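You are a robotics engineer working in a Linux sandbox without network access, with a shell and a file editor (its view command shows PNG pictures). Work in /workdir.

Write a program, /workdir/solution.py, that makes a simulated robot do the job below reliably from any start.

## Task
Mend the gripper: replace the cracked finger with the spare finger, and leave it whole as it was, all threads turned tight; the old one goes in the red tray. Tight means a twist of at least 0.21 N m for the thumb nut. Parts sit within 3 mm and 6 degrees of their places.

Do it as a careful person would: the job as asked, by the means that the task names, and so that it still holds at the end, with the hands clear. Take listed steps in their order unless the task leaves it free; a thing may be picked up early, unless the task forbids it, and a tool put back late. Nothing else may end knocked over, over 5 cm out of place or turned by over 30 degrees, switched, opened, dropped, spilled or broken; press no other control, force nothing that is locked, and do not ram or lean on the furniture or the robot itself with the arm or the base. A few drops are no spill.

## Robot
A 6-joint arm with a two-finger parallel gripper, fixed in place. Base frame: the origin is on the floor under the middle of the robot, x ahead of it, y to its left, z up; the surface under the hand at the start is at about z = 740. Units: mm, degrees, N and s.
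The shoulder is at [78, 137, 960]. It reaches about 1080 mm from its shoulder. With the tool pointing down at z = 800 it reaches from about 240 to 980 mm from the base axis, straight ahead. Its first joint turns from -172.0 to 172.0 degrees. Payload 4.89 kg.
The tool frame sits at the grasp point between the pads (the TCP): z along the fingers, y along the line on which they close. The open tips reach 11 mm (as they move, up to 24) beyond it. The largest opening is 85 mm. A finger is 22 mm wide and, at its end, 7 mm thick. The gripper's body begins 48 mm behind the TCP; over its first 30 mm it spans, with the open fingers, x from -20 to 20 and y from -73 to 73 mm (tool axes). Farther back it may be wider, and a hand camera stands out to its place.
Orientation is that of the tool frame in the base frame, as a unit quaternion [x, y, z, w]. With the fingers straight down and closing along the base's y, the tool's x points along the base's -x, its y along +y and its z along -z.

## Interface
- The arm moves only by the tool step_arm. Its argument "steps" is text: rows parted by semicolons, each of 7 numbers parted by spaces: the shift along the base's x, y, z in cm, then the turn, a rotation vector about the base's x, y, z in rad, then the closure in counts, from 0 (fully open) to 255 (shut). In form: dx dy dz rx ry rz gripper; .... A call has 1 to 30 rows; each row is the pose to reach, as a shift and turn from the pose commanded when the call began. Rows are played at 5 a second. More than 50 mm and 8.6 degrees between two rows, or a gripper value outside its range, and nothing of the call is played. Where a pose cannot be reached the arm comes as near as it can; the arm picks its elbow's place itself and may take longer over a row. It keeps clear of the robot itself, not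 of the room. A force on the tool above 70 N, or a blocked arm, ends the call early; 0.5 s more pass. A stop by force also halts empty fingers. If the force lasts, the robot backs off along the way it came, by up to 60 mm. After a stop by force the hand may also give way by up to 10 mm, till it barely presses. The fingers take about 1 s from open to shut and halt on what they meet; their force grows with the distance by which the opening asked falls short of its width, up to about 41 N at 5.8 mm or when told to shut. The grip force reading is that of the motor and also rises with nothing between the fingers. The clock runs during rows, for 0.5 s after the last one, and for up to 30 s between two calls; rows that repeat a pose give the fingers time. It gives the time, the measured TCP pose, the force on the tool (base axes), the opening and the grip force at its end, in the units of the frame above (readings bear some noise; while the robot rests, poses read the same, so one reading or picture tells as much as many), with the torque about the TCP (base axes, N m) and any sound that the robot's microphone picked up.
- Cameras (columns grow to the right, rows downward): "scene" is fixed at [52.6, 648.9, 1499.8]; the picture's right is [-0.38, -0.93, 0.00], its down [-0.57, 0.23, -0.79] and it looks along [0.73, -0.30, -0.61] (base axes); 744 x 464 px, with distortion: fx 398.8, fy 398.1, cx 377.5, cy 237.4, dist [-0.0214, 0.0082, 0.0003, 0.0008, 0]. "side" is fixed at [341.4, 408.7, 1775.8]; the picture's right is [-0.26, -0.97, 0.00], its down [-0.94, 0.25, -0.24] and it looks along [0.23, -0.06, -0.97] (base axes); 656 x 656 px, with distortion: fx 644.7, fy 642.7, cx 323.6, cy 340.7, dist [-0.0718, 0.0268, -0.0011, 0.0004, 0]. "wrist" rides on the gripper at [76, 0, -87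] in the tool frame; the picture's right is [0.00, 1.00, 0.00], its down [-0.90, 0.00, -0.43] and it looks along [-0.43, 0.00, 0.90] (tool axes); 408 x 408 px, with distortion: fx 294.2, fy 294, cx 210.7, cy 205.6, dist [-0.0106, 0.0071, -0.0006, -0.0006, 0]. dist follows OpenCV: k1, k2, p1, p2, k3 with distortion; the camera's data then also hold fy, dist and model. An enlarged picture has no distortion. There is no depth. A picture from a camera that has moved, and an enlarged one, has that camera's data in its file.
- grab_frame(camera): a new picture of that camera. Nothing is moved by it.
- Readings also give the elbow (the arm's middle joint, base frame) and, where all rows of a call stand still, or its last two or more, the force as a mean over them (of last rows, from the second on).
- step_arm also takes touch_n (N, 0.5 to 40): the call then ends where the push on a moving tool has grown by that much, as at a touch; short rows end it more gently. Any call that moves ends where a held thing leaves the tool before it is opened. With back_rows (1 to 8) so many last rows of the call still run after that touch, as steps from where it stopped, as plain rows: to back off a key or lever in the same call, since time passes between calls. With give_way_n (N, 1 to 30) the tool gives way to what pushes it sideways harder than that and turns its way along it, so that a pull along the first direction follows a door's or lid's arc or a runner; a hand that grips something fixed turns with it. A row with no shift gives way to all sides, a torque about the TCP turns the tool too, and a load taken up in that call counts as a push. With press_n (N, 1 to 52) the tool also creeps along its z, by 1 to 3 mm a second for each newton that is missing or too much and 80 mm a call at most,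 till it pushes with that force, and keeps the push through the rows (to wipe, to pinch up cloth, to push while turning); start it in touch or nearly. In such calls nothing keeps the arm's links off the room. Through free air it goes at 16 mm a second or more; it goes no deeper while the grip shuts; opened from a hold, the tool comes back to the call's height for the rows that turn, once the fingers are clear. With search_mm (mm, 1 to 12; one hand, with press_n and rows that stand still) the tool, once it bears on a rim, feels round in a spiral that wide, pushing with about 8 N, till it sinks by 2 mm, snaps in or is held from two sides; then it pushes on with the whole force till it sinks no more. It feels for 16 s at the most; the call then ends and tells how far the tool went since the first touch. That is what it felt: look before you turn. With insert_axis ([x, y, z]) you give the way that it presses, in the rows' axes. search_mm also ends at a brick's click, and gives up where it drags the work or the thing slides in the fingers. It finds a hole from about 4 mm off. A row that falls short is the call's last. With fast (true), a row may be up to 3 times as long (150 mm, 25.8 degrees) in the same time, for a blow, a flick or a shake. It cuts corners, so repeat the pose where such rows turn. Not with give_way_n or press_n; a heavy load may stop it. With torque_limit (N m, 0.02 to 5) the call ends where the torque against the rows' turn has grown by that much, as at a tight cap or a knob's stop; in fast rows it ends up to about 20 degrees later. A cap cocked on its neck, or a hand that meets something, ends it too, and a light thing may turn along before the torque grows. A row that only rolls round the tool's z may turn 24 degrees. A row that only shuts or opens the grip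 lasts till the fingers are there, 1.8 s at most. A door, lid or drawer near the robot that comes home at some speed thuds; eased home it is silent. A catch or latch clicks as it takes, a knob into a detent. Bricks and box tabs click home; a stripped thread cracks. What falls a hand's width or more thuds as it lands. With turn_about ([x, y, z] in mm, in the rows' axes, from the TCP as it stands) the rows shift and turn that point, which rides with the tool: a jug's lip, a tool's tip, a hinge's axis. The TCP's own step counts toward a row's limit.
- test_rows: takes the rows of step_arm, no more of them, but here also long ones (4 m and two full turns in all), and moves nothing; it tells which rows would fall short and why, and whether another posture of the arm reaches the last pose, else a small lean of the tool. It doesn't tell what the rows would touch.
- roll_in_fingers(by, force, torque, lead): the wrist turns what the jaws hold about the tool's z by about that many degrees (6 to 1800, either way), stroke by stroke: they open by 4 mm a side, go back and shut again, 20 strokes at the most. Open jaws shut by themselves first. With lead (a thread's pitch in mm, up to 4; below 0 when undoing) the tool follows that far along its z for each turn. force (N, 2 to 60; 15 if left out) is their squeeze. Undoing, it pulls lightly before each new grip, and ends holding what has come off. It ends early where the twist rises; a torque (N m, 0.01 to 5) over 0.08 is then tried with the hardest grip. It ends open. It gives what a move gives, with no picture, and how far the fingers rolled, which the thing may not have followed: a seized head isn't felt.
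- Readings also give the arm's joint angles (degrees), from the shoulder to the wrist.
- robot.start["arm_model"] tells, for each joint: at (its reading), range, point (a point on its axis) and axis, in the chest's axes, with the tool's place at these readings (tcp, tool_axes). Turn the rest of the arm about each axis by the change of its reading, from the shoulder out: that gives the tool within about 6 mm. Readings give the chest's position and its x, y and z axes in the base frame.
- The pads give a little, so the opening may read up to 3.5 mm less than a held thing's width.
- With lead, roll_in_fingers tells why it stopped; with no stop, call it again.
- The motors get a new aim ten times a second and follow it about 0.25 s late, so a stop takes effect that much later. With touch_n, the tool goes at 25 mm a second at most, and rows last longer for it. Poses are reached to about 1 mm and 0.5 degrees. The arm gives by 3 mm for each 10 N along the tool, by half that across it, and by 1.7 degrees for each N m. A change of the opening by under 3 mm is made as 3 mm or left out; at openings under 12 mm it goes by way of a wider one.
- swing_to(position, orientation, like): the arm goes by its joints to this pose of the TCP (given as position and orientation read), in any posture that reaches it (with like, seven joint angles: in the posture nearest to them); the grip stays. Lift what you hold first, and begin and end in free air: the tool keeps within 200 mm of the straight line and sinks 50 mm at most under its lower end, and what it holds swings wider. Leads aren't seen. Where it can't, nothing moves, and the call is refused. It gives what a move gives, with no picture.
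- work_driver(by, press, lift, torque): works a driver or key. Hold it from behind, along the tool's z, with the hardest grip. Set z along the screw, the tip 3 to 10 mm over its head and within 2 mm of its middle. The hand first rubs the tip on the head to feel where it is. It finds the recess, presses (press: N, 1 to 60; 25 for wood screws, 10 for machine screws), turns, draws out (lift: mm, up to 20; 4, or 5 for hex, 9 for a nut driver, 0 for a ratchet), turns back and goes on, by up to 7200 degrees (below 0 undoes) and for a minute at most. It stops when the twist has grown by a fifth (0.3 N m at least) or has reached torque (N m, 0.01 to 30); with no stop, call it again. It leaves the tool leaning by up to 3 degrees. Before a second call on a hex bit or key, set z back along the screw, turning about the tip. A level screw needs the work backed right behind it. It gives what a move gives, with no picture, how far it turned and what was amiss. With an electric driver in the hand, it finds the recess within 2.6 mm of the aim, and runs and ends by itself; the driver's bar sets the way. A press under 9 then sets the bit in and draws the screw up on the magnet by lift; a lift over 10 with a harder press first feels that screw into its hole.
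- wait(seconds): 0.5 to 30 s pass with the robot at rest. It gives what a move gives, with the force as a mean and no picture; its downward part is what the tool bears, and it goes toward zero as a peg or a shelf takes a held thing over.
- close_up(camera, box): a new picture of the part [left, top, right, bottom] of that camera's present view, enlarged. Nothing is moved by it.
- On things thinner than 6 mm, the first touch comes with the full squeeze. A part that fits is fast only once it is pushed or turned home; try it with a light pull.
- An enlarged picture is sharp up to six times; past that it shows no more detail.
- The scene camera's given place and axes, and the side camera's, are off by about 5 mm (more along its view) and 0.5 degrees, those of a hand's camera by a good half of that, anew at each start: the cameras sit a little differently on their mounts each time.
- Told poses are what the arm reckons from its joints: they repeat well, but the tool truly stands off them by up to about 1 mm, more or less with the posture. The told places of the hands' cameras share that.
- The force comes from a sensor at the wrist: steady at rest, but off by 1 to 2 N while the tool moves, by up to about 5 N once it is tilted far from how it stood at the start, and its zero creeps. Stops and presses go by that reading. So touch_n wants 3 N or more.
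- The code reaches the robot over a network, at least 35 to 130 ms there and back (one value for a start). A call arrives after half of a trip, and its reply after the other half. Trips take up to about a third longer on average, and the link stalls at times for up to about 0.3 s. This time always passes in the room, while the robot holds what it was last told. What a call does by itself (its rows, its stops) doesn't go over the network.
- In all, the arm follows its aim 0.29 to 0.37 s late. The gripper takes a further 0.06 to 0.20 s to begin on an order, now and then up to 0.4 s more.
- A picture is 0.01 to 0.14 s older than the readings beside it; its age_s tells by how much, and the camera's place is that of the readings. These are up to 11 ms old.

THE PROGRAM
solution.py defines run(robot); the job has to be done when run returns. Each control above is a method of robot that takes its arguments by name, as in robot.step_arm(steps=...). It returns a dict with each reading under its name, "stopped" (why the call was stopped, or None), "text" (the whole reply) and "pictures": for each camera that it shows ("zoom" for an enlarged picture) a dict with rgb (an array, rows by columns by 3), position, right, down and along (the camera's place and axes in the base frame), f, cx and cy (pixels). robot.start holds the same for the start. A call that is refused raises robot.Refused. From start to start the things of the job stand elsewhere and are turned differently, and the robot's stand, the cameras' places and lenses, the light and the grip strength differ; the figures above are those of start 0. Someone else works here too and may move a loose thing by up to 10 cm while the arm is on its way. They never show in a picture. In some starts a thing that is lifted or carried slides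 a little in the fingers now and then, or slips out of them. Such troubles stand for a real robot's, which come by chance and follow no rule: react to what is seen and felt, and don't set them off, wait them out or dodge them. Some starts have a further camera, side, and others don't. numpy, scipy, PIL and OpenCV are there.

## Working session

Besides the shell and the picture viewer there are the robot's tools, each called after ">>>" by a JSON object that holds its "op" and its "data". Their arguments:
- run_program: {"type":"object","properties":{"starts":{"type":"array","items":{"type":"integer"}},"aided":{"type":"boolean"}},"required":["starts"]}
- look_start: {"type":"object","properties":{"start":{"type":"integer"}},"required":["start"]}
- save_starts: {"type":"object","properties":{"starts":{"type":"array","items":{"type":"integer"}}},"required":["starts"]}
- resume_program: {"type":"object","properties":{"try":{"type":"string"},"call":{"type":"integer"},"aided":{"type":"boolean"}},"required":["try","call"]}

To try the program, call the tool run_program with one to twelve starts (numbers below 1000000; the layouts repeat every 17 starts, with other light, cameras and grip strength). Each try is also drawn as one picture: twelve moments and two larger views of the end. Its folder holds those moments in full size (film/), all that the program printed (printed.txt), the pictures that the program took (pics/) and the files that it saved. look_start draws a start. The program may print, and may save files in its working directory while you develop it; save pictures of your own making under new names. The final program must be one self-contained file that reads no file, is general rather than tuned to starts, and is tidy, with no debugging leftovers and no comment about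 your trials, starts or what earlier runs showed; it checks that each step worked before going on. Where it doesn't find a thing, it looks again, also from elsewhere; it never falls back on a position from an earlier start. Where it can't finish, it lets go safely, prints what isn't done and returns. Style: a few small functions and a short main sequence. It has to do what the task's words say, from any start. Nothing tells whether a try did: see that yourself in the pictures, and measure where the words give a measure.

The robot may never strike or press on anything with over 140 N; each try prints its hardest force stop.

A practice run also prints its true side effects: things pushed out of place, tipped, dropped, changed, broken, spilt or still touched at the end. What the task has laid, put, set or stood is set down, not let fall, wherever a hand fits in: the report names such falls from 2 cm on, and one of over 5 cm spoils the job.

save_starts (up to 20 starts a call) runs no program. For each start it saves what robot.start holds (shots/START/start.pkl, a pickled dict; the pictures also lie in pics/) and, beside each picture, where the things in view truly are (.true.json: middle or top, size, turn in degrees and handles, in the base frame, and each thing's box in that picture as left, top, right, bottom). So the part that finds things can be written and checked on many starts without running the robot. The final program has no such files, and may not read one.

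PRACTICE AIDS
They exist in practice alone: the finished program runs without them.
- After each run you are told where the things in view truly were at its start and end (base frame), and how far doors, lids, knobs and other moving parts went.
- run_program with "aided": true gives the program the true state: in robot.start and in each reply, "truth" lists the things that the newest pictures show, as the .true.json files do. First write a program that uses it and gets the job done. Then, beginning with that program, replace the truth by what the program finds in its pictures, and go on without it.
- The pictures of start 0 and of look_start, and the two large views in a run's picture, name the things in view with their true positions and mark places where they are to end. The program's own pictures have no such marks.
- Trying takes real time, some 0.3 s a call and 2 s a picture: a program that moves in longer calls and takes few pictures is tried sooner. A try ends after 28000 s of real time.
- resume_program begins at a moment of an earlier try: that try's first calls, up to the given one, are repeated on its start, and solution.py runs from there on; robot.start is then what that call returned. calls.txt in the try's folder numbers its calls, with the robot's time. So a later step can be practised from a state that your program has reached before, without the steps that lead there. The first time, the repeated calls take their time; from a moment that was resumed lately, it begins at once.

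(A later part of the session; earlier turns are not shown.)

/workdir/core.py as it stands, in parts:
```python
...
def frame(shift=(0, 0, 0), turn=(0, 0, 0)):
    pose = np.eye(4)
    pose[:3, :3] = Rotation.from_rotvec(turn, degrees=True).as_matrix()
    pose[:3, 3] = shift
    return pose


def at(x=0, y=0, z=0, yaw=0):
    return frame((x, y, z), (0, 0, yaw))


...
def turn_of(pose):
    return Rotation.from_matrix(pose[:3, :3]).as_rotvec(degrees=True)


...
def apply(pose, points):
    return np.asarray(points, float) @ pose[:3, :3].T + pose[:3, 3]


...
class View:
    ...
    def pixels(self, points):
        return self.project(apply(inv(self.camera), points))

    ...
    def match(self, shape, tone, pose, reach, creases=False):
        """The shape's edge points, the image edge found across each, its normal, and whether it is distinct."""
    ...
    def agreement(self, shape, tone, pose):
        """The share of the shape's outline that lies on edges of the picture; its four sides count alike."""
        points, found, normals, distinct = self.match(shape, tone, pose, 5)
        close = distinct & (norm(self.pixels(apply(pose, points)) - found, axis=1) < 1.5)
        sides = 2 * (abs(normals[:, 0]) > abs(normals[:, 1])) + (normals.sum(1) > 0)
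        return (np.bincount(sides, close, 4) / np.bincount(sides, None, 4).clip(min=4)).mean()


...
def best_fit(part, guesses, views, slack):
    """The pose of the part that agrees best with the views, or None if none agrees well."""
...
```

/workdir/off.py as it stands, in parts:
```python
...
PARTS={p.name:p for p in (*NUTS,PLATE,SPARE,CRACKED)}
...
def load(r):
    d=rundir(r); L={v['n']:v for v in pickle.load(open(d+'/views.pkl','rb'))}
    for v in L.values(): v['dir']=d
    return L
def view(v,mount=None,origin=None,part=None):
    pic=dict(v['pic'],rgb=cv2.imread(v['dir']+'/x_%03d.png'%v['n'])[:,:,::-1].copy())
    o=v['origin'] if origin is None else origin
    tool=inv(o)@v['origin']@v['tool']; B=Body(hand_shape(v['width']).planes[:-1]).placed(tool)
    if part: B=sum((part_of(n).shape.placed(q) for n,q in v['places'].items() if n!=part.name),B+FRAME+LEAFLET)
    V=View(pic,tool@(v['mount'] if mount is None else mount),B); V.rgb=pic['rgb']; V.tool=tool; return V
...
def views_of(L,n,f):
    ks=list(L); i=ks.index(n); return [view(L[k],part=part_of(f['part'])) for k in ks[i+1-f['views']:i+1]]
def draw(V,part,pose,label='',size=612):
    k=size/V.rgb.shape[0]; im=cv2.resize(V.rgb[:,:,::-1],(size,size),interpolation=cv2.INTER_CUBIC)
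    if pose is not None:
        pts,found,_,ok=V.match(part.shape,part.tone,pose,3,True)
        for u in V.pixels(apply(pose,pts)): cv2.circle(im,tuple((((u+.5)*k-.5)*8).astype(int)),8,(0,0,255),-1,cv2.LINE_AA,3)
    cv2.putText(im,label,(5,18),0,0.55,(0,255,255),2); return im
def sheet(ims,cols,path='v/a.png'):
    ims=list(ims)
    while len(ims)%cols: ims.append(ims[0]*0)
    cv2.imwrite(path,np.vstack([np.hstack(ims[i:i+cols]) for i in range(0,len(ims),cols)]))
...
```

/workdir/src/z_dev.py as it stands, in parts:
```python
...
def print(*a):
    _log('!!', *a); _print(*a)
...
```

```bash
cd /workdir && ls runs/014_start3 | head -20; tail -75 runs/014_start3/log.txt | cut -c1-230
```

```text
calls.pkl
calls.txt
film
film.png
log.txt
pics
printed.txt
solution.py
views.pkl
x_002.png
x_003.png
x_005.png
x_007.png
x_010.png
x_012.png
x_015.png
x_017.png
x_019.png
x_021.png
x_023.png
200 t560 screw_on/run_down/move r5 {'torque_limit': 0.12} [-177.80 -0.66 99.60 | yaw 123.80 zx -0.07 zy 0.22] F[0.2, 3.2, 2.3] M[-0.05, 0.02, 0.06] w27.7 g35  
201 t564 screw_on/run_down/move r9  [-177.80 0.64 99.80 | yaw -124.21 zx -0.28 zy -0.51] F[3.3, 3.8, 0.5] M[0.05, 0.03, 0.03] w30.0 g44  
202 t566 screw_on/run_down/move r5 {'torque_limit': 0.12} [-177.90 -0.16 99.30 | yaw 123.91 zx -0.13 zy 0.44] F[0.7, 2.7, 2.7] M[-0.03, 0.09, 0.06] w30.0 g43  
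203 t569 screw_on/run_down/move r9  [-177.70 0.74 99.40 | yaw -124.32 zx -0.21 zy -0.29] F[3.0, 3.8, 0.2] M[0.02, -0.07, 0.02] w27.7 g35  
204 t571 screw_on/run_down/move r5 {'torque_limit': 0.12} [-177.80 -0.36 99.10 | yaw 123.80 zx -0.21 zy 0.30] F[0.6, -0.2, 2.9] M[-0.03, 0.04, 0.06] w27.7 g35  
205 t574 screw_on/run_down/move r9  [-178.20 0.14 99.20 | yaw -124.10 zx -0.18 zy -0.19] F[2.1, 3.0, 0.6] M[0.03, -0.01, 0.03] w30.0 g43  
206 t576 screw_on/run_down/move r5 {'torque_limit': 0.12} [-178.20 0.24 98.70 | yaw 124.05 zx 0.01 zy 0.36] F[0.2, 3.0, 2.3] M[-0.12, -0.17, 0.06] w30.0 g43  
207 t580 screw_on/run_down/move r9  [-177.80 0.74 98.50 | yaw -123.96 zx -0.29 zy -0.15] F[2.0, 2.8, 0.7] M[0.0, -0.07, 0.04] w27.7 g34  
208 t581 screw_on/run_down/move r5 {'torque_limit': 0.12} [-177.60 -0.46 98.10 | yaw 123.94 zx -0.10 zy 0.33] F[-0.4, 0.6, 3.0] M[-0.04, -0.01, 0.06] w27.7 g36  
209 t585 screw_on/run_down/move r9  [-177.70 0.54 98.00 | yaw -124.00 zx -0.29 zy -0.15] F[1.4, 2.1, 0.2] M[0.06, -0.07, 0.04] w30.0 g43  
210 t587 screw_on/run_down/move r5 {'torque_limit': 0.12} [-178.00 -0.56 97.80 | yaw 123.91 zx -0.07 zy 0.22] F[0.4, 3.5, 2.5] M[-0.1, -0.03, 0.05] w30.0 g43  
211 t590 screw_on/run_down/move r9  [-177.80 0.74 97.80 | yaw -123.85 zx -0.24 zy -0.40] F[2.7, 2.9, 0.3] M[0.05, -0.03, 0.04] w27.7 g36  
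212 t592 screw_on/run_down/move r5 {'torque_limit': 0.12} [-177.80 -0.56 97.70 | yaw 123.94 zx -0.35 zy 0.37] F[0.1, 0.3, 3.6] M[-0.04, 0.05, 0.06] w27.7 g35  
213 t595 screw_on/run_down/move r9  [-178.00 0.14 97.40 | yaw -124.00 zx -0.24 zy -0.40] F[2.5, 3.5, 0.5] M[0.04, -0.06, 0.04] w30.0 g43  
214 t597 screw_on/run_down/move r5 {'torque_limit': 0.12} [-178.00 0.04 97.00 | yaw 123.69 zx -0.07 zy 0.22] F[0.5, 3.2, 1.8] M[-0.04, -0.03, 0.05] w30.0 g43  
215 t601 screw_on/run_down/move r9  [-177.70 0.84 97.20 | yaw -124.00 zx -0.35 zy -0.37] F[2.4, 3.0, 0.7] M[0.04, -0.07, 0.03] w27.7 g36  
216 t602 screw_on/run_down/move r5 {'torque_limit': 0.12} [-177.50 -0.76 96.50 | yaw 123.69 zx -0.13 zy 0.44] F[0.6, -0.3, 3.1] M[0.0, 0.04, 0.05] w27.7 g35  
217 t606 screw_on/run_down/move r9  [-178.00 0.44 96.90 | yaw -123.96 zx -0.24 zy -0.40] F[2.3, 3.6, -0.3] M[0.06, -0.09, 0.03] w30.0 g43  
218 t608 screw_on/run_down/move r5 {'torque_limit': 0.12} [-177.90 0.14 96.50 | yaw 123.91 zx -0.10 zy 0.33] F[0.4, 2.7, 2.2] M[-0.08, -0.02, 0.05] w30.0 g44  
219 t612 screw_on/run_down/move r9  [-177.80 1.04 95.70 | yaw -123.96 zx -0.18 zy -0.19] F[2.1, 2.7, 0.3] M[0.05, -0.06, 0.04] w27.7 g35  
220 t613 screw_on/run_down/move r5 {'torque_limit': 0.12} [-177.60 -0.46 95.10 | yaw 123.94 zx -0.10 zy 0.33] F[0.6, 3.8, 0.6] M[-0.1, 0.0, 0.06] w27.7 g34  
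221 t617 screw_on/run_down/move r9  [-177.90 0.34 95.60 | yaw -124.00 zx -0.21 zy -0.30] F[2.4, 3.8, 0.3] M[-0.01, -0.03, 0.04] w30.0 g44  
222 t619 screw_on/run_down/move r5 {'torque_limit': 0.12} [-177.90 -0.16 95.10 | yaw 124.05 zx -0.18 zy 0.19] F[0.5, 3.5, 1.7] M[-0.14, 0.01, 0.06] w30.0 g43  
223 t622 screw_on/run_down/move r9  [-177.60 0.94 95.40 | yaw -124.00 zx -0.21 zy -0.30] F[2.5, 3.0, 0.5] M[0.03, -0.05, 0.04] w27.7 g35  
224 t626 screw_on/run_down/move r15 {'torque_limit': 0.12} [-177.70 -0.56 95.00 | yaw 123.69 zx -0.21 zy 0.30] F[1.0, 3.4, 2.4] M[-0.06, 0.03, 0.06] w27.7 g35  
225 t630 screw_on/run_down/move r9  [-178.30 0.34 94.80 | yaw -123.99 zx -0.46 zy -0.34] F[1.5, 2.5, 0.5] M[-0.04, -0.04, 0.03] w30.0 g42  
226 t634 screw_on/run_down/move r15 {'torque_limit': 0.12} [-178.10 -0.06 94.40 | yaw 123.91 zx 0.01 zy 0.36] F[1.1, 2.7, 2.0] M[-0.11, 0.01, 0.07] w30.0 g43  
227 t638 screw_on/run_down/move r9  [-177.90 0.64 94.50 | yaw -123.85 zx -0.28 zy -0.51] F[2.7, 3.6, 0.5] M[-0.02, 0.01, 0.03] w27.7 g36  
228 t641 screw_on/run_down/move r15 {'torque_limit': 0.12} [-177.70 -0.36 94.00 | yaw 123.80 zx -0.21 zy 0.30] F[0.0, 2.3, 2.8] M[-0.02, -0.26, 0.04] w27.7 g36  
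229 t645 screw_on/run_down/move r9  [-178.10 0.24 93.60 | yaw -124.00 zx -0.24 zy -0.40] F[1.7, 3.1, 0.3] M[0.0, -0.12, 0.03] w30.0 g42  
230 t648 screw_on/run_down/move r15 {'torque_limit': 0.12} [-177.90 -0.06 93.20 | yaw 147.72 zx -0.17 zy 0.30] F[-0.5, -1.1, 0.5] M[-0.04, -0.13, -0.09] w30.0 g43 STOP stopped in row 14: the torque grew by the amount asked; the co
231 t652 screw_on/run_down/move r8  [-178.20 0.14 94.00 | yaw -123.85 zx 0.08 zy -0.14] F[0.7, 0.9, 0.7] M[-0.03, 0.03, 0.03] w30.0 g44  
232 t653 screw_on/run_down/move r15 {'torque_limit': 0.12} [-178.10 0.14 94.00 | yaw -125.19 zx 0.07 zy -0.14] F[0.9, 0.8, 0.3] M[-0.02, -0.04, -0.11] w30.0 g44 STOP stopped in row 2: the torque grew by the amount asked; the comma
233 t656 screw_on/run_down/move r5  [-178.10 -0.06 93.10 | yaw -123.85 zx 0.19 zy -0.18] F[-0.9, 0.2, 0.9] M[-0.02, -0.14, 0.02] w30.0 g43  
234 t656 screw_on/run_down/move r15 {'torque_limit': 0.12} [-178.10 -0.06 93.00 | yaw -124.83 zx 0.08 zy -0.14] F[0.8, 0.6, 0.5] M[-0.08, -0.01, -0.11] w30.0 g43 STOP stopped in row 2: the torque grew by the amount asked; the comm
235 t659 screw_on/run_down/move r5  [-178.10 -0.06 93.20 | yaw -123.85 zx 0.08 zy -0.14] F[0.6, 0.4, 0.1] M[-0.02, 0.02, 0.01] w30.0 g44  
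236 t660 screw_on/run_down/move r15 {'torque_limit': 0.12} [-178.10 -0.06 93.10 | yaw -124.83 zx 0.08 zy -0.14] F[0.3, -0.1, 0.2] M[-0.08, 0.01, -0.12] w30.0 g43 STOP stopped in row 2: the torque grew by the amount asked; the comm
237 t663 screw_on/run_down/move r5  [-178.10 -0.06 93.20 | yaw -123.74 zx 0.04 zy -0.25] F[0.2, 0.4, 0.1] M[-0.09, -0.02, 0.04] w30.0 g44  
238 t664 screw_on/run_down/move r15 {'torque_limit': 0.12} [-178.10 -0.06 93.10 | yaw -124.83 zx 0.08 zy -0.14] F[-0.4, -0.2, 0.6] M[-0.01, -0.02, -0.03] w30.0 g44 STOP stopped in row 2: the torque grew by the amount asked; the co
239 t666 screw_on/run_down/move r5  [-178.10 -0.06 93.20 | yaw -123.85 zx 0.04 zy -0.25] F[0.0, 0.2, 0.4] M[-0.03, -0.03, 0.03] w30.0 g44  
240 t667 screw_on/run_down/move r15 {'torque_limit': 0.12} [-178.10 -0.06 93.20 | yaw -124.83 zx 0.04 zy -0.25] F[-1.1, -0.6, 1.2] M[-0.01, -0.06, -0.11] w30.0 g43 STOP stopped in row 2: the torque grew by the amount asked; the co
241 t669 screw_on/run_down/move r5  [-178.30 -0.26 93.50 | yaw -123.49 zx 0.11 zy -0.03] F[-1.1, 0.0, 1.7] M[0.0, -0.02, 0.03] w30.0 g44  
242 t670 screw_on/run_down/move r15 {'torque_limit': 0.12} [-178.30 -0.26 93.50 | yaw -124.47 zx 0.11 zy -0.03] F[-0.6, 0.0, 1.0] M[0.13, -0.19, -0.14] w30.0 g44 STOP stopped in row 2: the torque grew by the amount asked; the comm
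243 t672 screw_on/run_down/move r5  [-178.30 -0.26 92.60 | yaw -123.63 zx 0.11 zy -0.03] F[-0.3, -0.2, 0.7] M[0.02, 0.02, 0.03] w30.0 g43  
244 t673 screw_on/run_down/move r15 {'torque_limit': 0.12} [-178.30 -0.36 92.20 | yaw -125.05 zx 0.00 zy -0.00] F[0.0, 0.6, 0.1] M[-0.04, -0.04, -0.11] w30.0 g42 STOP stopped in row 2: the torque grew by the amount asked; the comm
245 t676 screw_on/run_down/move r5  [-178.20 -0.36 93.10 | yaw -123.38 zx 0.11 zy -0.03] F[-0.4, -0.9, 1.2] M[0.04, -0.01, 0.0] w30.0 g44  
246 t677 screw_on/run_down/move r15 {'torque_limit': 0.12} [-178.20 -0.36 93.10 | yaw -124.32 zx 0.11 zy -0.03] F[0.4, 0.8, 0.2] M[-0.12, -0.01, -0.11] w30.0 g44 STOP stopped in row 2: the torque grew by the amount asked; the comm
247 t680 screw_on/run_down/move r5  [-178.20 -0.36 93.10 | yaw -123.85 zx 0.11 zy -0.03] F[0.2, 0.3, 0.0] M[-0.09, 0.0, 0.03] w30.0 g44  
248 t680 screw_on/run_down/move r15 {'torque_limit': 0.12} [-178.20 -0.46 93.00 | yaw -124.94 zx 0.22 zy -0.07] F[0.1, -0.2, 0.4] M[0.0, 0.09, -0.02] w30.0 g44 STOP stopped in row 2: the torque grew by the amount asked; the comman
249 t683 screw_on/run_down/move r5  [-178.20 -0.36 93.30 | yaw -123.74 zx 0.14 zy 0.08] F[-1.9, -0.4, 0.5] M[0.06, -0.14, 0.04] w30.0 g44  
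250 t684 screw_on/run_down/move r15 {'torque_limit': 0.12} [-178.10 -0.26 93.30 | yaw -125.05 zx 0.11 zy -0.03] F[-0.4, -0.1, 0.7] M[-0.07, 0.01, -0.09] w30.0 g44 STOP stopped in row 2: the torque grew by the amount asked; the com
251 t687 screw_on/run_down/move r5  [-178.20 -0.36 93.30 | yaw -123.49 zx 0.11 zy -0.03] F[-1.5, -0.7, 1.7] M[-0.09, -0.02, 0.03] w30.0 g44  
252 t688 screw_on/run_down/move r15 {'torque_limit': 0.12} [-178.20 -0.36 93.30 | yaw -125.19 zx 0.11 zy -0.03] F[-0.7, -0.1, 0.4] M[0.03, -0.09, -0.09] w30.0 g44 STOP stopped in row 2: the torque grew by the amount asked; the com
253 t690 screw_on/run_down/move r5  [-178.20 -0.36 93.30 | yaw -123.85 zx 0.11 zy -0.03] F[0.6, 0.3, 0.5] M[0.02, -0.01, 0.03] w30.0 g44  
254 t692 screw_on/run_down/move r15 {'torque_limit': 0.12} [-178.20 -0.46 93.30 | yaw -125.05 zx 0.11 zy -0.03] F[-0.2, 0.3, 0.3] M[-0.03, -0.02, -0.08] w30.0 g44 STOP stopped in row 2: the torque grew by the amount asked; the com
255 t694 screw_on/run_down/move r5  [-178.20 -0.36 93.40 | yaw -124.00 zx 0.11 zy -0.03] F[-1.4, 0.1, 0.1] M[-0.08, 0.15, 0.02] w30.0 g44  
256 t695 screw_on/run_down/move r15 {'torque_limit': 0.12} [-178.10 -0.26 93.40 | yaw -125.19 zx 0.14 zy 0.07] F[-0.5, 0.2, 0.7] M[-0.05, -0.05, -0.09] w30.0 g44 STOP stopped in row 2: the torque grew by the amount asked; the comm
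<< run_down False
257 t697 screw_on/release/move r6  [-178.40 -0.26 138.20 | yaw -125.05 zx 0.14 zy 0.07] F[-0.1, 0.0, 0.1] M[-0.03, 0.01, 0.02] w39.9 g0  
Traceback (most recent call last):
  File "solution.py", line 1067, in run
    try: _run(r)
         ~~~~^^^
  File "solution.py", line 990, in run
    insist(hand, screw_on, nut, seats[nut])
    ~~~~~~^^^^^^^^^^^^^^^^^^^^^^^^^^^^^^^^^
  File "solution.py", line 962, in insist
    return step(hand, *arguments)
  File "solution.py", line 1053, in _g
    r = f(*a, **k)
  File "solution.py", line 953, in screw_on
    raise Trouble(f"the {nut.name} is not tight on its seat")
<run_path>.Trouble: the left thumb nut is not tight on its seat

!! calls 257 sim 697.0 real 768
```

```bash
cd /workdir && for s in 0 1 3 5 6 8; do echo == $s; grep -A2 '^>> check_grip' runs/014_start$s/log.txt | grep fit | cut -c5-220; grep '^<< lower' runs/014_start$s/log.txt | cut -c10-15 | tr '\n' ' '; echo; done; python - <<'E'
from off import *
L=load('14:1')
for n,v in L.items():
    if 'check_grip' in v['who']: print(n, v['truth'][:3]); break
E
```

```text
== 0
fit spare finger [64.85 -0.13 72.30 | yaw 179.96 zx 0.53 zy 0.29] tilt 1 agree [0.86] (1.3s) truth centre [ 65.05   0.83 100.  ] yaw 0 tilt 0 z [ 72. 128.]
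fit keeper plate [-0.08 0.64 120.18 | yaw 179.84 zx 0.15 zy -0.11] tilt 0 agree [0.88] (2.5s) truth centre [  0.05   0.79 128.  ] yaw 0 tilt 0 z [120. 135.]
fit left thumb nut [-177.07 -0.47 94.43 | yaw -179.97 zx -0.44 zy 0.45] tilt 1 agree [0.89] (0.8s) truth centre [-177.95   -0.3   103.  ] yaw 22 tilt 0 z [ 94. 112.]
0.7999 0.2999 1.0937 -0.599 0.1000 -0.521 -0.076 
== 1
fit spare finger [56.87 -0.10 71.80 | yaw -0.12 zx 13.30 zy 0.30] tilt 13 agree [0.83] (1.3s) truth centre [ 65.15  -0.2  101.  ] yaw -0 tilt 0 z [ 73. 129.]
fit spare finger [69.26 0.15 71.49 | yaw -0.17 zx 13.48 zy -0.08] tilt 13 agree [0.79] (1.3s) truth centre [ 66.15  -0.2  103.  ] yaw -0 tilt 13 z [ 71. 135.]
fit spare finger [68.57 -0.20 72.99 | yaw -0.15 zx 2.79 zy 0.53] tilt 3 agree [0.67] (1.1s) truth centre [ 55.15  -0.2  102.  ] yaw -0 tilt 27 z [ 68. 137.]
fit spare finger [61.21 0.75 75.13 | yaw 0.17 zx -4.03 zy 0.11] tilt 4 agree [0.83] (1.3s) truth centre [ 49.15   0.8  105.  ] yaw -0 tilt 29 z [ 70. 139.]
fit keeper plate [-0.21 -0.35 122.00 | yaw -0.08 zx 0.22 zy -0.03] tilt 0 agree [0.89] (2.4s) truth centre [  0.15  -0.2  129.  ] yaw -0 tilt 0 z [121. 137.]
fit left thumb nut [-178.37 0.20 94.02 | yaw 0.16 zx -0.30 zy -0.32] tilt 0 agree [0.84] (1.2s) truth centre [-177.85   -0.19  103.  ] yaw 23 tilt 0 z [ 94. 112.]
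-0.100 0.7000 0.1937 -0.100 3.5384 3.7184 5.4124 3.0863 -0.000 -0.084 
== 3
fit spare finger [64.22 -0.53 72.10 | yaw -179.81 zx 0.64 zy -0.07] tilt 1 agree [0.89] (1.3s) truth centre [ 65.     0.13 101.  ] yaw -0 tilt 0 z [ 72. 129.]
fit keeper plate [-0.92 -0.44 120.10 | yaw 179.96 zx -0.18 zy 0.15] tilt 0 agree [0.9] (2.4s) truth centre [ -0.     0.16 128.  ] yaw -0 tilt 0 z [121. 135.]
fit left thumb nut [-179.51 -0.93 93.12 | yaw -179.89 zx 3.84 zy 0.29] tilt 4 agree [0.91] (1.1s) truth centre [-178.     -0.76  103.  ] yaw 23 tilt 0 z [ 94. 112.]
fit left thumb nut [-176.39 0.04 94.52 | yaw -179.86 zx -4.03 zy 0.08] tilt 4 agree [0.83] (0.9s) truth centre [-177.      0.24  104.  ] yaw 23 tilt 4 z [ 94. 115.]
0.7999 -0.500 -0.006 1.2079 0.3000 -0.494 7.0695 -0.930 
== 5
fit spare finger [64.24 0.22 72.51 | yaw 179.88 zx 0.67 zy 0.02] tilt 1 agree [0.83] (1.3s) truth centre [ 65.06  -0.18 100.  ] yaw -0 tilt 0 z [ 72. 129.]
fit keeper plate [-0.82 -0.43 119.93 | yaw 179.90 zx -0.11 zy -0.27] tilt 0 agree [0.91] (2.5s) truth centre [ -0.94  -1.16 128.  ] yaw -0 tilt 0 z [120. 135.]
fit left thumb nut [-177.02 -0.35 94.55 | yaw 179.90 zx -0.84 zy 0.31] tilt 1 agree [0.86] (1.3s) truth centre [-177.94   -1.1   103.  ] yaw 22 tilt 0 z [ 94. 112.]
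1.3000 0.2999 -0.206 1.7000 0.4000 -0.170 0.0506 
== 6
fit spare finger [63.51 -0.82 72.71 | yaw -179.99 zx 0.22 zy -0.01] tilt 0 agree [0.82] (1.2s) truth centre [ 63.97  -0.83 101.  ] yaw -0 tilt 0 z [ 73. 129.]
fit keeper plate [-0.76 0.27 120.29 | yaw -179.77 zx -0.14 zy 0.07] tilt 0 agree [0.86] (2.5s) truth centre [ -1.03   0.22 127.  ] yaw -0 tilt 0 z [120. 135.]
fit left thumb nut [-179.70 0.54 93.25 | yaw 179.88 zx 4.76 zy 0.02] tilt 5 agree [0.86] (1.2s) truth centre [-178.03    0.34  103.  ] yaw 22 tilt 0 z [ 94. 112.]
fit left thumb nut [-176.25 -0.01 95.11 | yaw 179.72 zx -5.11 zy 0.37] tilt 5 agree [0.86] (0.8s) truth centre [-177.03    0.34  104.  ] yaw 22 tilt 5 z [ 93. 114.]
-0.5 0.0 -0.106 1.2000 0.6000 -0.011 7.7936 0.2232 
== 8
fit spare finger [66.29 -0.26 71.97 | yaw 0.13 zx -0.41 zy 0.08] tilt 0 agree [0.76] (1.3s) truth centre [ 64.07  -0.47 101.  ] yaw 0 tilt 0 z [ 73. 129.]
fit keeper plate [-0.32 -0.98 119.43 | yaw -0.16 zx 0.11 zy -0.31] tilt 0 agree [0.92] (2.4s) truth centre [ -0.98  -0.49 127.  ] yaw 0 tilt 0 z [120. 134.]
fit left thumb nut [-173.45 -0.65 89.59 | yaw 0.03 zx 20.37 zy 0.06] tilt 20 agree [0.89] (1.1s) truth centre [-178.46   -1.24  103.  ] yaw 22 tilt 0 z [ 94. 112.]
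fit left thumb nut [-183.65 0.54 96.65 | yaw -1.26 zx -19.83 zy -2.44] tilt 20 agree [0.88] (1.2s) truth centre [-188.36    0.18  105.  ] yaw 22 tilt 20 z [ 91. 120.]
0.5000 0.4999 0.0937 0.9000 0.4000 -0.271 4.8914 -0.604 
135 [{'name': 'blue finger', 'centre': [740.0, 80.0, 820.0], 'size': [42.0, 26.0, 56.0], 'yaw': -90.0, 'tilt': 0, 'foot_top_z': [792.0, 848.0]}, {'name': 'blue finger', 'centre': [740.0, 15.0, 820.0], 'size': [42.0, 26.0, 56.0], 'yaw': -90.0, 'tilt': 0, 'foot_top_z': [792.0, 848.0]}, {'name': 'blue finger', 'centre': [740.0, -50.0, 820.0], 'size': [42.0, 26.0, 56.0], 'yaw': -90.0, 'tilt': 0, 'foot_top_z': [792.0, 848.0]}]
```

```bash
cd /workdir && cat > e3.py <<'E'
from off import *
ims=[]
for r in ('14:1','14:8','14:3','14:5'):
    L=load(r); seen=set()
    for n,v in L.items():
        if 'check_grip' in v['who']:
            f=v['fits'][0]
            if f['part'] in seen: continue
            seen.add(f['part']); part=PARTS[f['part']]
            V=view(v,part=part); ims.append(draw(V,part,f['guesses'][0],'%s %d'%(r,n),408))
sheet(ims,6)
E
python e3.py && echo ok
```

```text
ok
```

View /workdir/v/a.png

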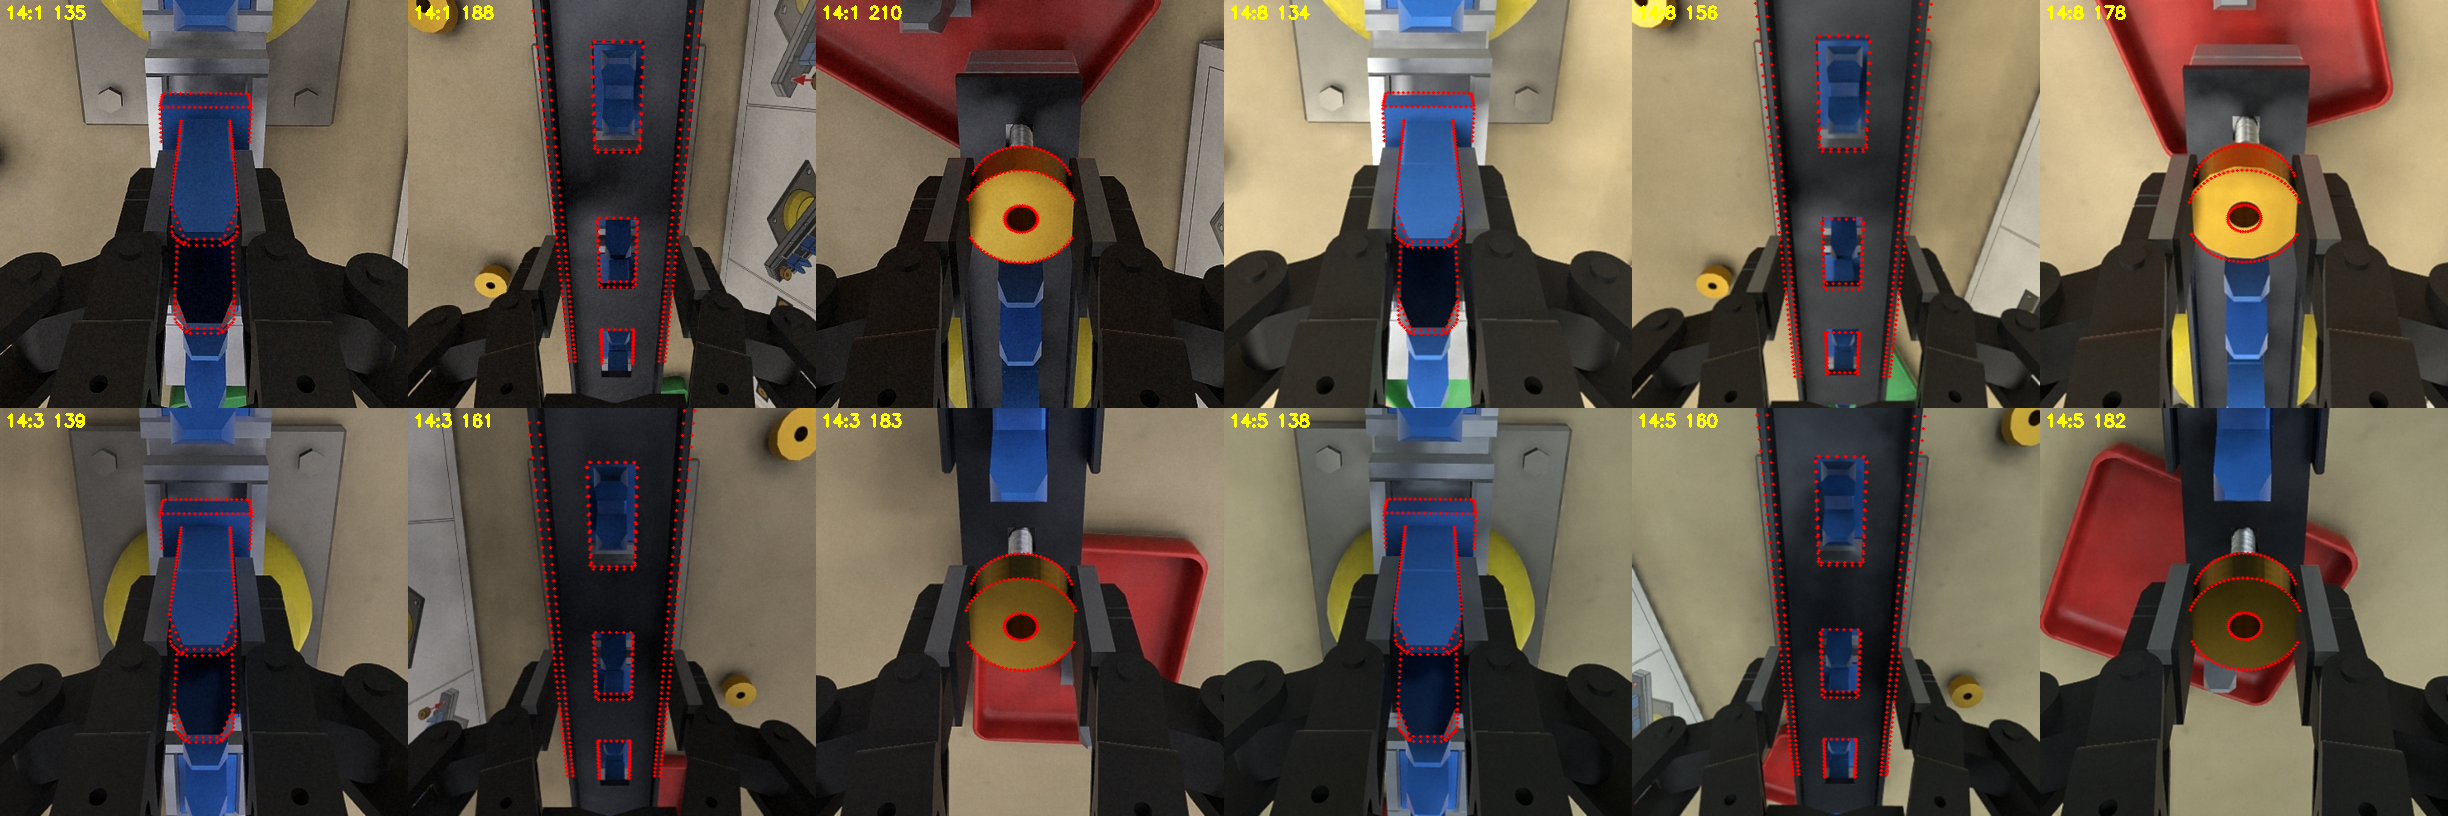

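```bash
cd /workdir && cat > e4.py <<'E'
from off import *
SL=eval(sys.argv[1]) if len(sys.argv)>1 else (2,0.6,0.6,0.5,0.5,0.5)
for r in ('14:0','14:1','14:3','14:5','14:6','14:8'):
    L=load(r); seen=set()
    for n,v in L.items():
        if 'check_grip' in v['who']:
            f=v['fits'][0]
            if f['part'] in seen: continue
            seen.add(f['part']); part=PARTS[f['part']]
            V=view(v,part=part); g=f['guesses'][0]; held=inv(V.tool)@g; out=''
            for x,z,p in ((0,0,0),(0,3,0),(0,7,0),(0,-7,0),(3,0,0),(7,0,0),(-7,0,0),(-5,5,0),(0,0,8),(0,0,-8)):
                e=V.tool@inv(frame((x,0,z),(0,p,0)))@held
                q=best_fit(part,[e],[V],SL)
                if q is None: out+=' | None    '; continue
                d=inv(e)@q
                if (x,z,p)==(0,0,0): out+=' raw %.2f %s %s'%(V.agreement(part.shape,part.tone,e),d[:3,3],turn_of(d))
                out+=' | %.1f %.2f'%(norm(d[:3,3]),V.agreement(part.shape,part.tone,q))
            print(r,part.name[:5],out)
E
python e4.py
```

```text
14:0 spare  raw 0.49 [ 0.44 -0.22 -0.07] [ 0.19 -0.16 -0.06] | 0.5 0.55 | 0.4 0.65 | None     | None     | 2.3 0.58 | 2.0 0.57 | 1.2 0.65 | None     | 0.7 0.64 | 1.0 0.56
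14:0 keepe  raw 0.54 [-0.52 -0.27 -0.57] [ 0.04 -0.14 -0.05] | 0.8 0.84 | None     | None     | None     | 3.5 0.86 | 6.4 0.72 | 6.3 0.85 | None     | 2.8 0.58 | None    
14:0 left   raw 0.39 [-0.77 -0.21 -0.01] [ 0.05 -0.07 -0.  ] | 0.8 0.84 | 2.6 0.57 | None     | None     | 3.7 0.84 | None     | 5.9 0.89 | None     | 2.6 0.75 | None    
14:1 spare  | None     | 1.3 0.64 | None     | 2.7 0.63 | 3.2 0.75 | None     | 0.4 0.66 | None     | 4.0 0.66 | 3.6 0.62
14:1 keepe  raw 0.77 [ 0.03 -0.09  0.76] [ 0.03  0.2  -0.25] | 0.8 0.90 | 1.0 0.77 | None     | None     | 2.6 0.89 | 6.7 0.88 | None     | None     | None     | None    
14:1 left   raw 0.88 [-0.01  0.04  0.04] [-0.01 -0.07  0.  ] | 0.1 0.84 | 1.8 0.57 | None     | None     | 2.9 0.84 | None     | None     | None     | 1.9 0.72 | None    
14:3 spare  raw 0.76 [-0.11  0.16 -0.23] [-0.08 -0.25  0.04] | 0.3 0.58 | 1.0 0.71 | None     | 3.2 0.59 | 2.8 0.84 | 2.7 0.57 | 0.7 0.65 | None     | 0.1 0.61 | None    
14:3 keepe  raw 0.88 [ 0.39  0.09 -0.45] [-0.09  0.02  0.15] | 0.6 0.90 | 1.7 0.61 | None     | None     | 2.6 0.90 | 6.5 0.90 | 7.2 0.91 | None     | 1.8 0.57 | None    
14:3 left   raw 0.80 [ 0.07  0.2  -0.02] [-0.07 -0.02  0.  ] | 0.2 0.83 | 1.9 0.57 | None     | None     | 2.8 0.86 | None     | None     | None     | 1.8 0.64 | None    
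14:5 spare  raw 0.67 [-0.04 -0.14 -0.26] [ 0.11 -0.09 -0.11] | 0.3 0.77 | 1.0 0.71 | None     | None     | 2.8 0.83 | 2.7 0.56 | 0.2 0.62 | None     | None     | 4.0 0.60
14:5 keepe  raw 0.80 [ 0.24 -0.29 -0.88] [ 0.06 -0.07  0.08] | 1.0 0.91 | None     | None     | None     | 2.9 0.92 | 6.7 0.91 | 7.1 0.91 | None     | 2.0 0.59 | None    
14:5 left   raw 0.79 [-0.16 -0.15 -0.18] [ 0.06  0.07 -0.  ] | 0.3 0.84 | None     | None     | None     | 3.0 0.84 | None     | None     | None     | 2.1 0.65 | None    
14:6 spare  raw 0.35 [ 0.82 -0.26 -0.14] [0.07 0.06 0.03] | 0.9 0.84 | 0.4 0.68 | None     | None     | 2.0 0.82 | 2.1 0.58 | 0.5 0.62 | None     | 0.7 0.66 | 4.6 0.61
14:6 keepe  raw 0.85 [ 0.52 -0.29 -0.22] [-0.01  0.04 -0.05] | 0.6 0.86 | 1.9 0.76 | None     | None     | 2.3 0.86 | 5.6 0.82 | 7.3 0.87 | None     | 1.4 0.63 | None    
14:6 left   raw 0.75 [ 0.26 -0.21  0.1 ] [ 0.06 -0.01 -0.  ] | 0.4 0.80 | 1.6 0.65 | None     | None     | 2.6 0.83 | None     | None     | None     | 1.7 0.74 | None    
14:8 spare  | None     | None     | None     | None     | 2.6 0.77 | None     | 0.6 0.60 | None     | 0.2 0.58 | 4.3 0.57
14:8 keepe  raw 0.46 [-0.2  -0.14 -1.37] [0.05 0.24 0.05] | 1.4 0.88 | None     | None     | None     | 3.4 0.89 | 7.2 0.87 | 6.5 0.86 | None     | 2.9 0.56 | None    
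14:8 left   raw 0.12 [-0.83  0.04 -0.37] [0.03 0.06 0.  ] | 0.9 0.82 | None     | None     | None     | 3.7 0.82 | None     | 5.8 0.82 | None     | 2.8 0.69 | None    
```

```bash
cd /workdir && cat > e4.py <<'E'
from off import *
SL=eval(sys.argv[1]) if len(sys.argv)>1 else (2,0.6,0.6,0.5,0.5,0.5)
for r in ('14:0','14:1','14:3','14:5','14:6','14:8'):
    L=load(r); seen=set()
    for n,v in L.items():
        if 'check_grip' in v['who']:
            f=v['fits'][0]
            if f['part'] in seen or f['part'][:2]=='sp': continue
            seen.add(f['part']); part=PARTS[f['part']]
            V=view(v,part=part); g=f['guesses'][0]; held=inv(V.tool)@g; out=''
            for x,z,p in ((0,0,0),(0,3,0),(0,7,0),(0,10,0),(3,0,0),(7,0,0),(-7,0,0),(-5,5,0),(0,0,8)):
                e=V.tool@inv(frame((x,0,z),(0,p,0)))@held
                q=best_fit(part,[V.tool@at(a,0,b)@inv(V.tool)@e for a,b in ((0,0),(0,5),(0,10),(-7,0),(7,0))],[V],SL)
                if q is None: out+=' | None         '; continue
                d=inv(g)@q
                out+=' | %4.1f %4.1f %.2f'%(d[0,3],d[2,3],V.agreement(part.shape,part.tone,q))
            print(r,part.name[:5],out)
E
python e4.py "(2.5,0.6,2.5,0.5,0.5,0.5)"; python e4.py "(2,0.6,1,0.5,0.5,0.5)"
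```

```text
14:0 keepe  | -0.4 -0.8 0.87 | -0.4 -0.8 0.87 | -0.4 -0.8 0.87 | -0.4 -0.8 0.87 |  0.2 -1.2 0.94 | -0.4 -0.8 0.87 | -0.4 -0.8 0.87 | -0.4 -0.9 0.87 |  0.2  0.6 0.60
14:0 left   | -0.4 -0.5 0.86 | -1.0  0.3 0.89 | -0.6 -0.3 0.86 | -1.1  0.5 0.86 | -0.2 -0.8 0.89 |  0.2 -1.2 0.91 | -1.2  0.5 0.86 | -1.1  0.4 0.89 |  1.6 -1.1 0.85
14:1 keepe  | -0.1  1.1 0.88 | -0.1  1.2 0.89 | -0.2  1.4 0.90 | -0.1  1.3 0.91 |  0.2  0.9 0.88 |  0.1  1.1 0.89 | -0.1  1.1 0.88 | -0.2  1.3 0.88 |  1.1  2.2 0.60
14:1 left   |  0.3 -0.4 0.86 |  0.4 -0.6 0.86 | -0.6  0.8 0.86 | -0.4  0.6 0.84 |  0.1 -0.1 0.84 |  0.8 -1.0 0.83 | -0.1  0.1 0.84 | -0.8  1.0 0.86 |  2.2 -0.8 0.84
14:3 keepe  |  0.4 -0.7 0.90 |  0.4 -0.6 0.90 |  0.4 -0.5 0.90 |  0.4 -0.4 0.90 |  0.5 -0.7 0.90 |  0.5 -0.7 0.90 |  0.4 -0.6 0.90 |  0.4 -0.5 0.91 |  3.6 -6.8 0.56
14:3 left   |  0.5 -0.6 0.86 |  0.2 -0.2 0.86 |  0.3 -0.3 0.86 |  0.1 -0.0 0.83 |  0.3 -0.3 0.86 |  1.1 -1.3 0.82 |  0.1 -0.0 0.83 | -0.3  0.4 0.81 |  2.6 -1.2 0.81
14:5 keepe  |  0.3 -1.2 0.91 |  0.3 -1.2 0.91 |  0.3 -1.1 0.92 |  0.3 -1.0 0.91 |  0.4 -1.3 0.91 |  0.4 -1.3 0.91 |  0.3 -1.2 0.91 |  0.2 -1.1 0.91 |  0.6  0.9 0.59
14:5 left   |  0.5 -1.1 0.87 | -0.2 -0.2 0.84 | -0.1 -0.3 0.84 | -0.3  0.0 0.86 |  0.3 -0.8 0.84 |  0.1 -0.5 0.84 |  0.1 -0.5 0.84 | -0.3 -0.1 0.86 |  2.3 -1.4 0.84
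14:6 keepe  |  1.4 -0.7 0.93 |  0.9 -0.7 0.88 |  0.6 -0.2 0.86 |  0.6 -0.2 0.86 |  1.4 -0.9 0.96 |  1.4 -0.7 0.93 |  0.4 -0.3 0.87 |  0.5 -0.2 0.86 |  2.0 -0.1 0.61
14:6 left   |  0.5 -0.2 0.83 |  0.7 -0.4 0.88 |  0.0  0.4 0.83 | -0.2  0.7 0.79 |  0.7 -0.5 0.88 |  1.1 -1.0 0.83 |  0.2  0.2 0.80 | -0.1  0.6 0.83 |  2.5 -0.7 0.84
14:8 keepe  |  0.0 -2.0 0.92 |  0.0 -2.0 0.90 |  0.0 -2.0 0.92 |  0.0 -2.0 0.92 |  0.1 -2.1 0.92 |  0.7 -2.7 0.91 |  0.0 -2.0 0.92 | -0.1 -1.9 0.92 | None         
14:8 left   |  0.5 -2.1 0.84 | -0.6 -0.7 0.82 | -0.5 -0.8 0.80 | -0.7 -0.5 0.82 | -0.2 -1.2 0.82 |  0.5 -2.1 0.84 | -0.8 -0.5 0.82 | -1.1 -0.0 0.84 |  1.8 -1.8 0.85
14:0 keepe  |  0.5 -1.8 0.95 | -0.9 -0.1 0.90 |  0.0 -1.3 0.88 | -0.5 -0.7 0.86 | -0.3 -0.8 0.85 | -0.5 -0.7 0.86 | -0.7 -0.6 0.87 | -0.6 -0.6 0.87 |  0.5 -0.0 0.58
14:0 left   | -1.2  0.5 0.86 | -0.1 -0.9 0.89 | -1.4  0.8 0.86 | -0.8 -0.0 0.84 | -1.0  0.3 0.89 | -0.8 -0.0 0.84 | -1.2  0.5 0.86 | -1.1  0.4 0.89 |  1.3 -0.6 0.78
14:1 keepe  | -0.0  1.0 0.90 |  0.1  0.6 0.90 | -0.1  1.3 0.91 | -0.0  1.0 0.90 |  0.1  0.9 0.90 | -0.0  1.0 0.90 | -0.0  1.0 0.90 | -0.2  1.1 0.90 | None         
14:1 left   | -0.0  0.1 0.84 |  0.6 -0.8 0.89 | -0.6  0.9 0.86 | -0.0  0.1 0.84 |  0.2 -0.1 0.84 | -0.0  0.1 0.84 | -0.0  0.1 0.84 | -0.4  0.4 0.84 |  1.9 -0.4 0.80
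14:3 keepe  |  0.4 -0.6 0.90 |  0.3 -0.0 0.90 |  0.3 -0.3 0.90 |  0.4 -0.6 0.90 |  0.5 -0.6 0.90 |  0.5 -0.6 0.90 |  0.3 -0.5 0.90 |  0.3 -0.5 0.91 |  1.7 -0.0 0.57
14:3 left   |  0.1 -0.0 0.83 |  0.7 -0.9 0.85 |  1.2 -1.5 0.80 |  0.1 -0.0 0.83 |  0.3 -0.3 0.86 |  0.1 -0.0 0.83 |  0.1 -0.0 0.83 | -0.3  0.4 0.81 |  2.1 -0.5 0.70
14:5 keepe  |  0.3 -1.1 0.91 |  0.2 -0.6 0.93 |  0.2 -0.8 0.92 |  0.3 -1.1 0.91 |  0.4 -1.1 0.92 |  0.5 -1.2 0.91 |  0.1 -1.0 0.91 |  0.2 -1.1 0.91 |  0.8  0.7 0.60
14:5 left   | -0.1 -0.3 0.84 |  0.6 -1.2 0.87 | -0.8  0.7 0.80 | -0.1 -0.3 0.84 | -0.4  0.0 0.86 | -0.1 -0.3 0.84 | -0.1 -0.3 0.84 | -0.4  0.1 0.86 |  1.8 -0.6 0.67
14:6 keepe  |  1.5 -1.3 0.96 |  1.6 -1.8 0.94 |  0.7 -0.6 0.88 |  0.2  0.5 0.87 |  1.7 -1.4 0.93 |  1.8 -1.4 0.88 |  0.3 -0.2 0.87 | -0.0  0.7 0.90 |  1.9  0.0 0.61
14:6 left   |  0.2  0.2 0.80 |  0.9 -0.7 0.88 | -0.4  0.9 0.79 |  0.2  0.2 0.80 |  0.4 -0.1 0.83 |  0.2  0.2 0.80 |  0.2  0.2 0.80 | -0.1  0.5 0.83 |  2.2 -0.3 0.78
14:8 keepe  | -0.1 -1.8 0.92 |  0.0 -2.1 0.92 |  0.1 -2.2 0.92 | -0.1 -1.8 0.92 |  0.0 -1.9 0.90 |  0.1 -1.9 0.92 | -0.0 -2.4 0.91 | -0.2 -1.7 0.92 | None         
14:8 left   | -0.6 -0.7 0.82 |  0.0 -1.5 0.81 | -1.4  0.3 0.84 | -0.6 -0.7 0.82 | -0.4 -0.9 0.80 | -0.6 -0.7 0.82 | -1.1 -0.1 0.82 | -1.0 -0.3 0.82 |  1.2 -0.8 0.74
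```

```bash
cd /workdir && cat > e3.py <<'E'
from off import *
ims=[]
for r in sys.argv[1:]:
    L=load(r); seen=set()
    for n,v in L.items():
        for f in v.get('fits',[]):
            if f['views']==3 and f['pose'] is not None and f['pose'][2,3]>45:
                part=PARTS[f['part']]
                for V in views_of(L,n,f):
                    size=408; k=size/V.rgb.shape[0]; im=cv2.resize(V.rgb[:,:,::-1],(size,size),interpolation=cv2.INTER_CUBIC)
                    pts,found,_,ok=V.match(part.shape,part.tone,f['pose'],5); px=V.pixels(apply(f['pose'],pts)); close=ok&(norm(px-found,axis=1)<1.5)
                    for u,c in zip(px,close): cv2.circle(im,tuple((((u+.5)*k-.5)*8).astype(int)),8,(0,255,0) if c else (0,0,255),-1,cv2.LINE_AA,3)
                    cv2.putText(im,'%s %.2f'%(r,V.agreement(part.shape,part.tone,f['pose'])),(5,18),0,0.55,(0,255,255),2); ims.append(im)
sheet(ims,6)
E
python e3.py 14:1 14:8 14:6 && echo ok
```

```text
ok
```

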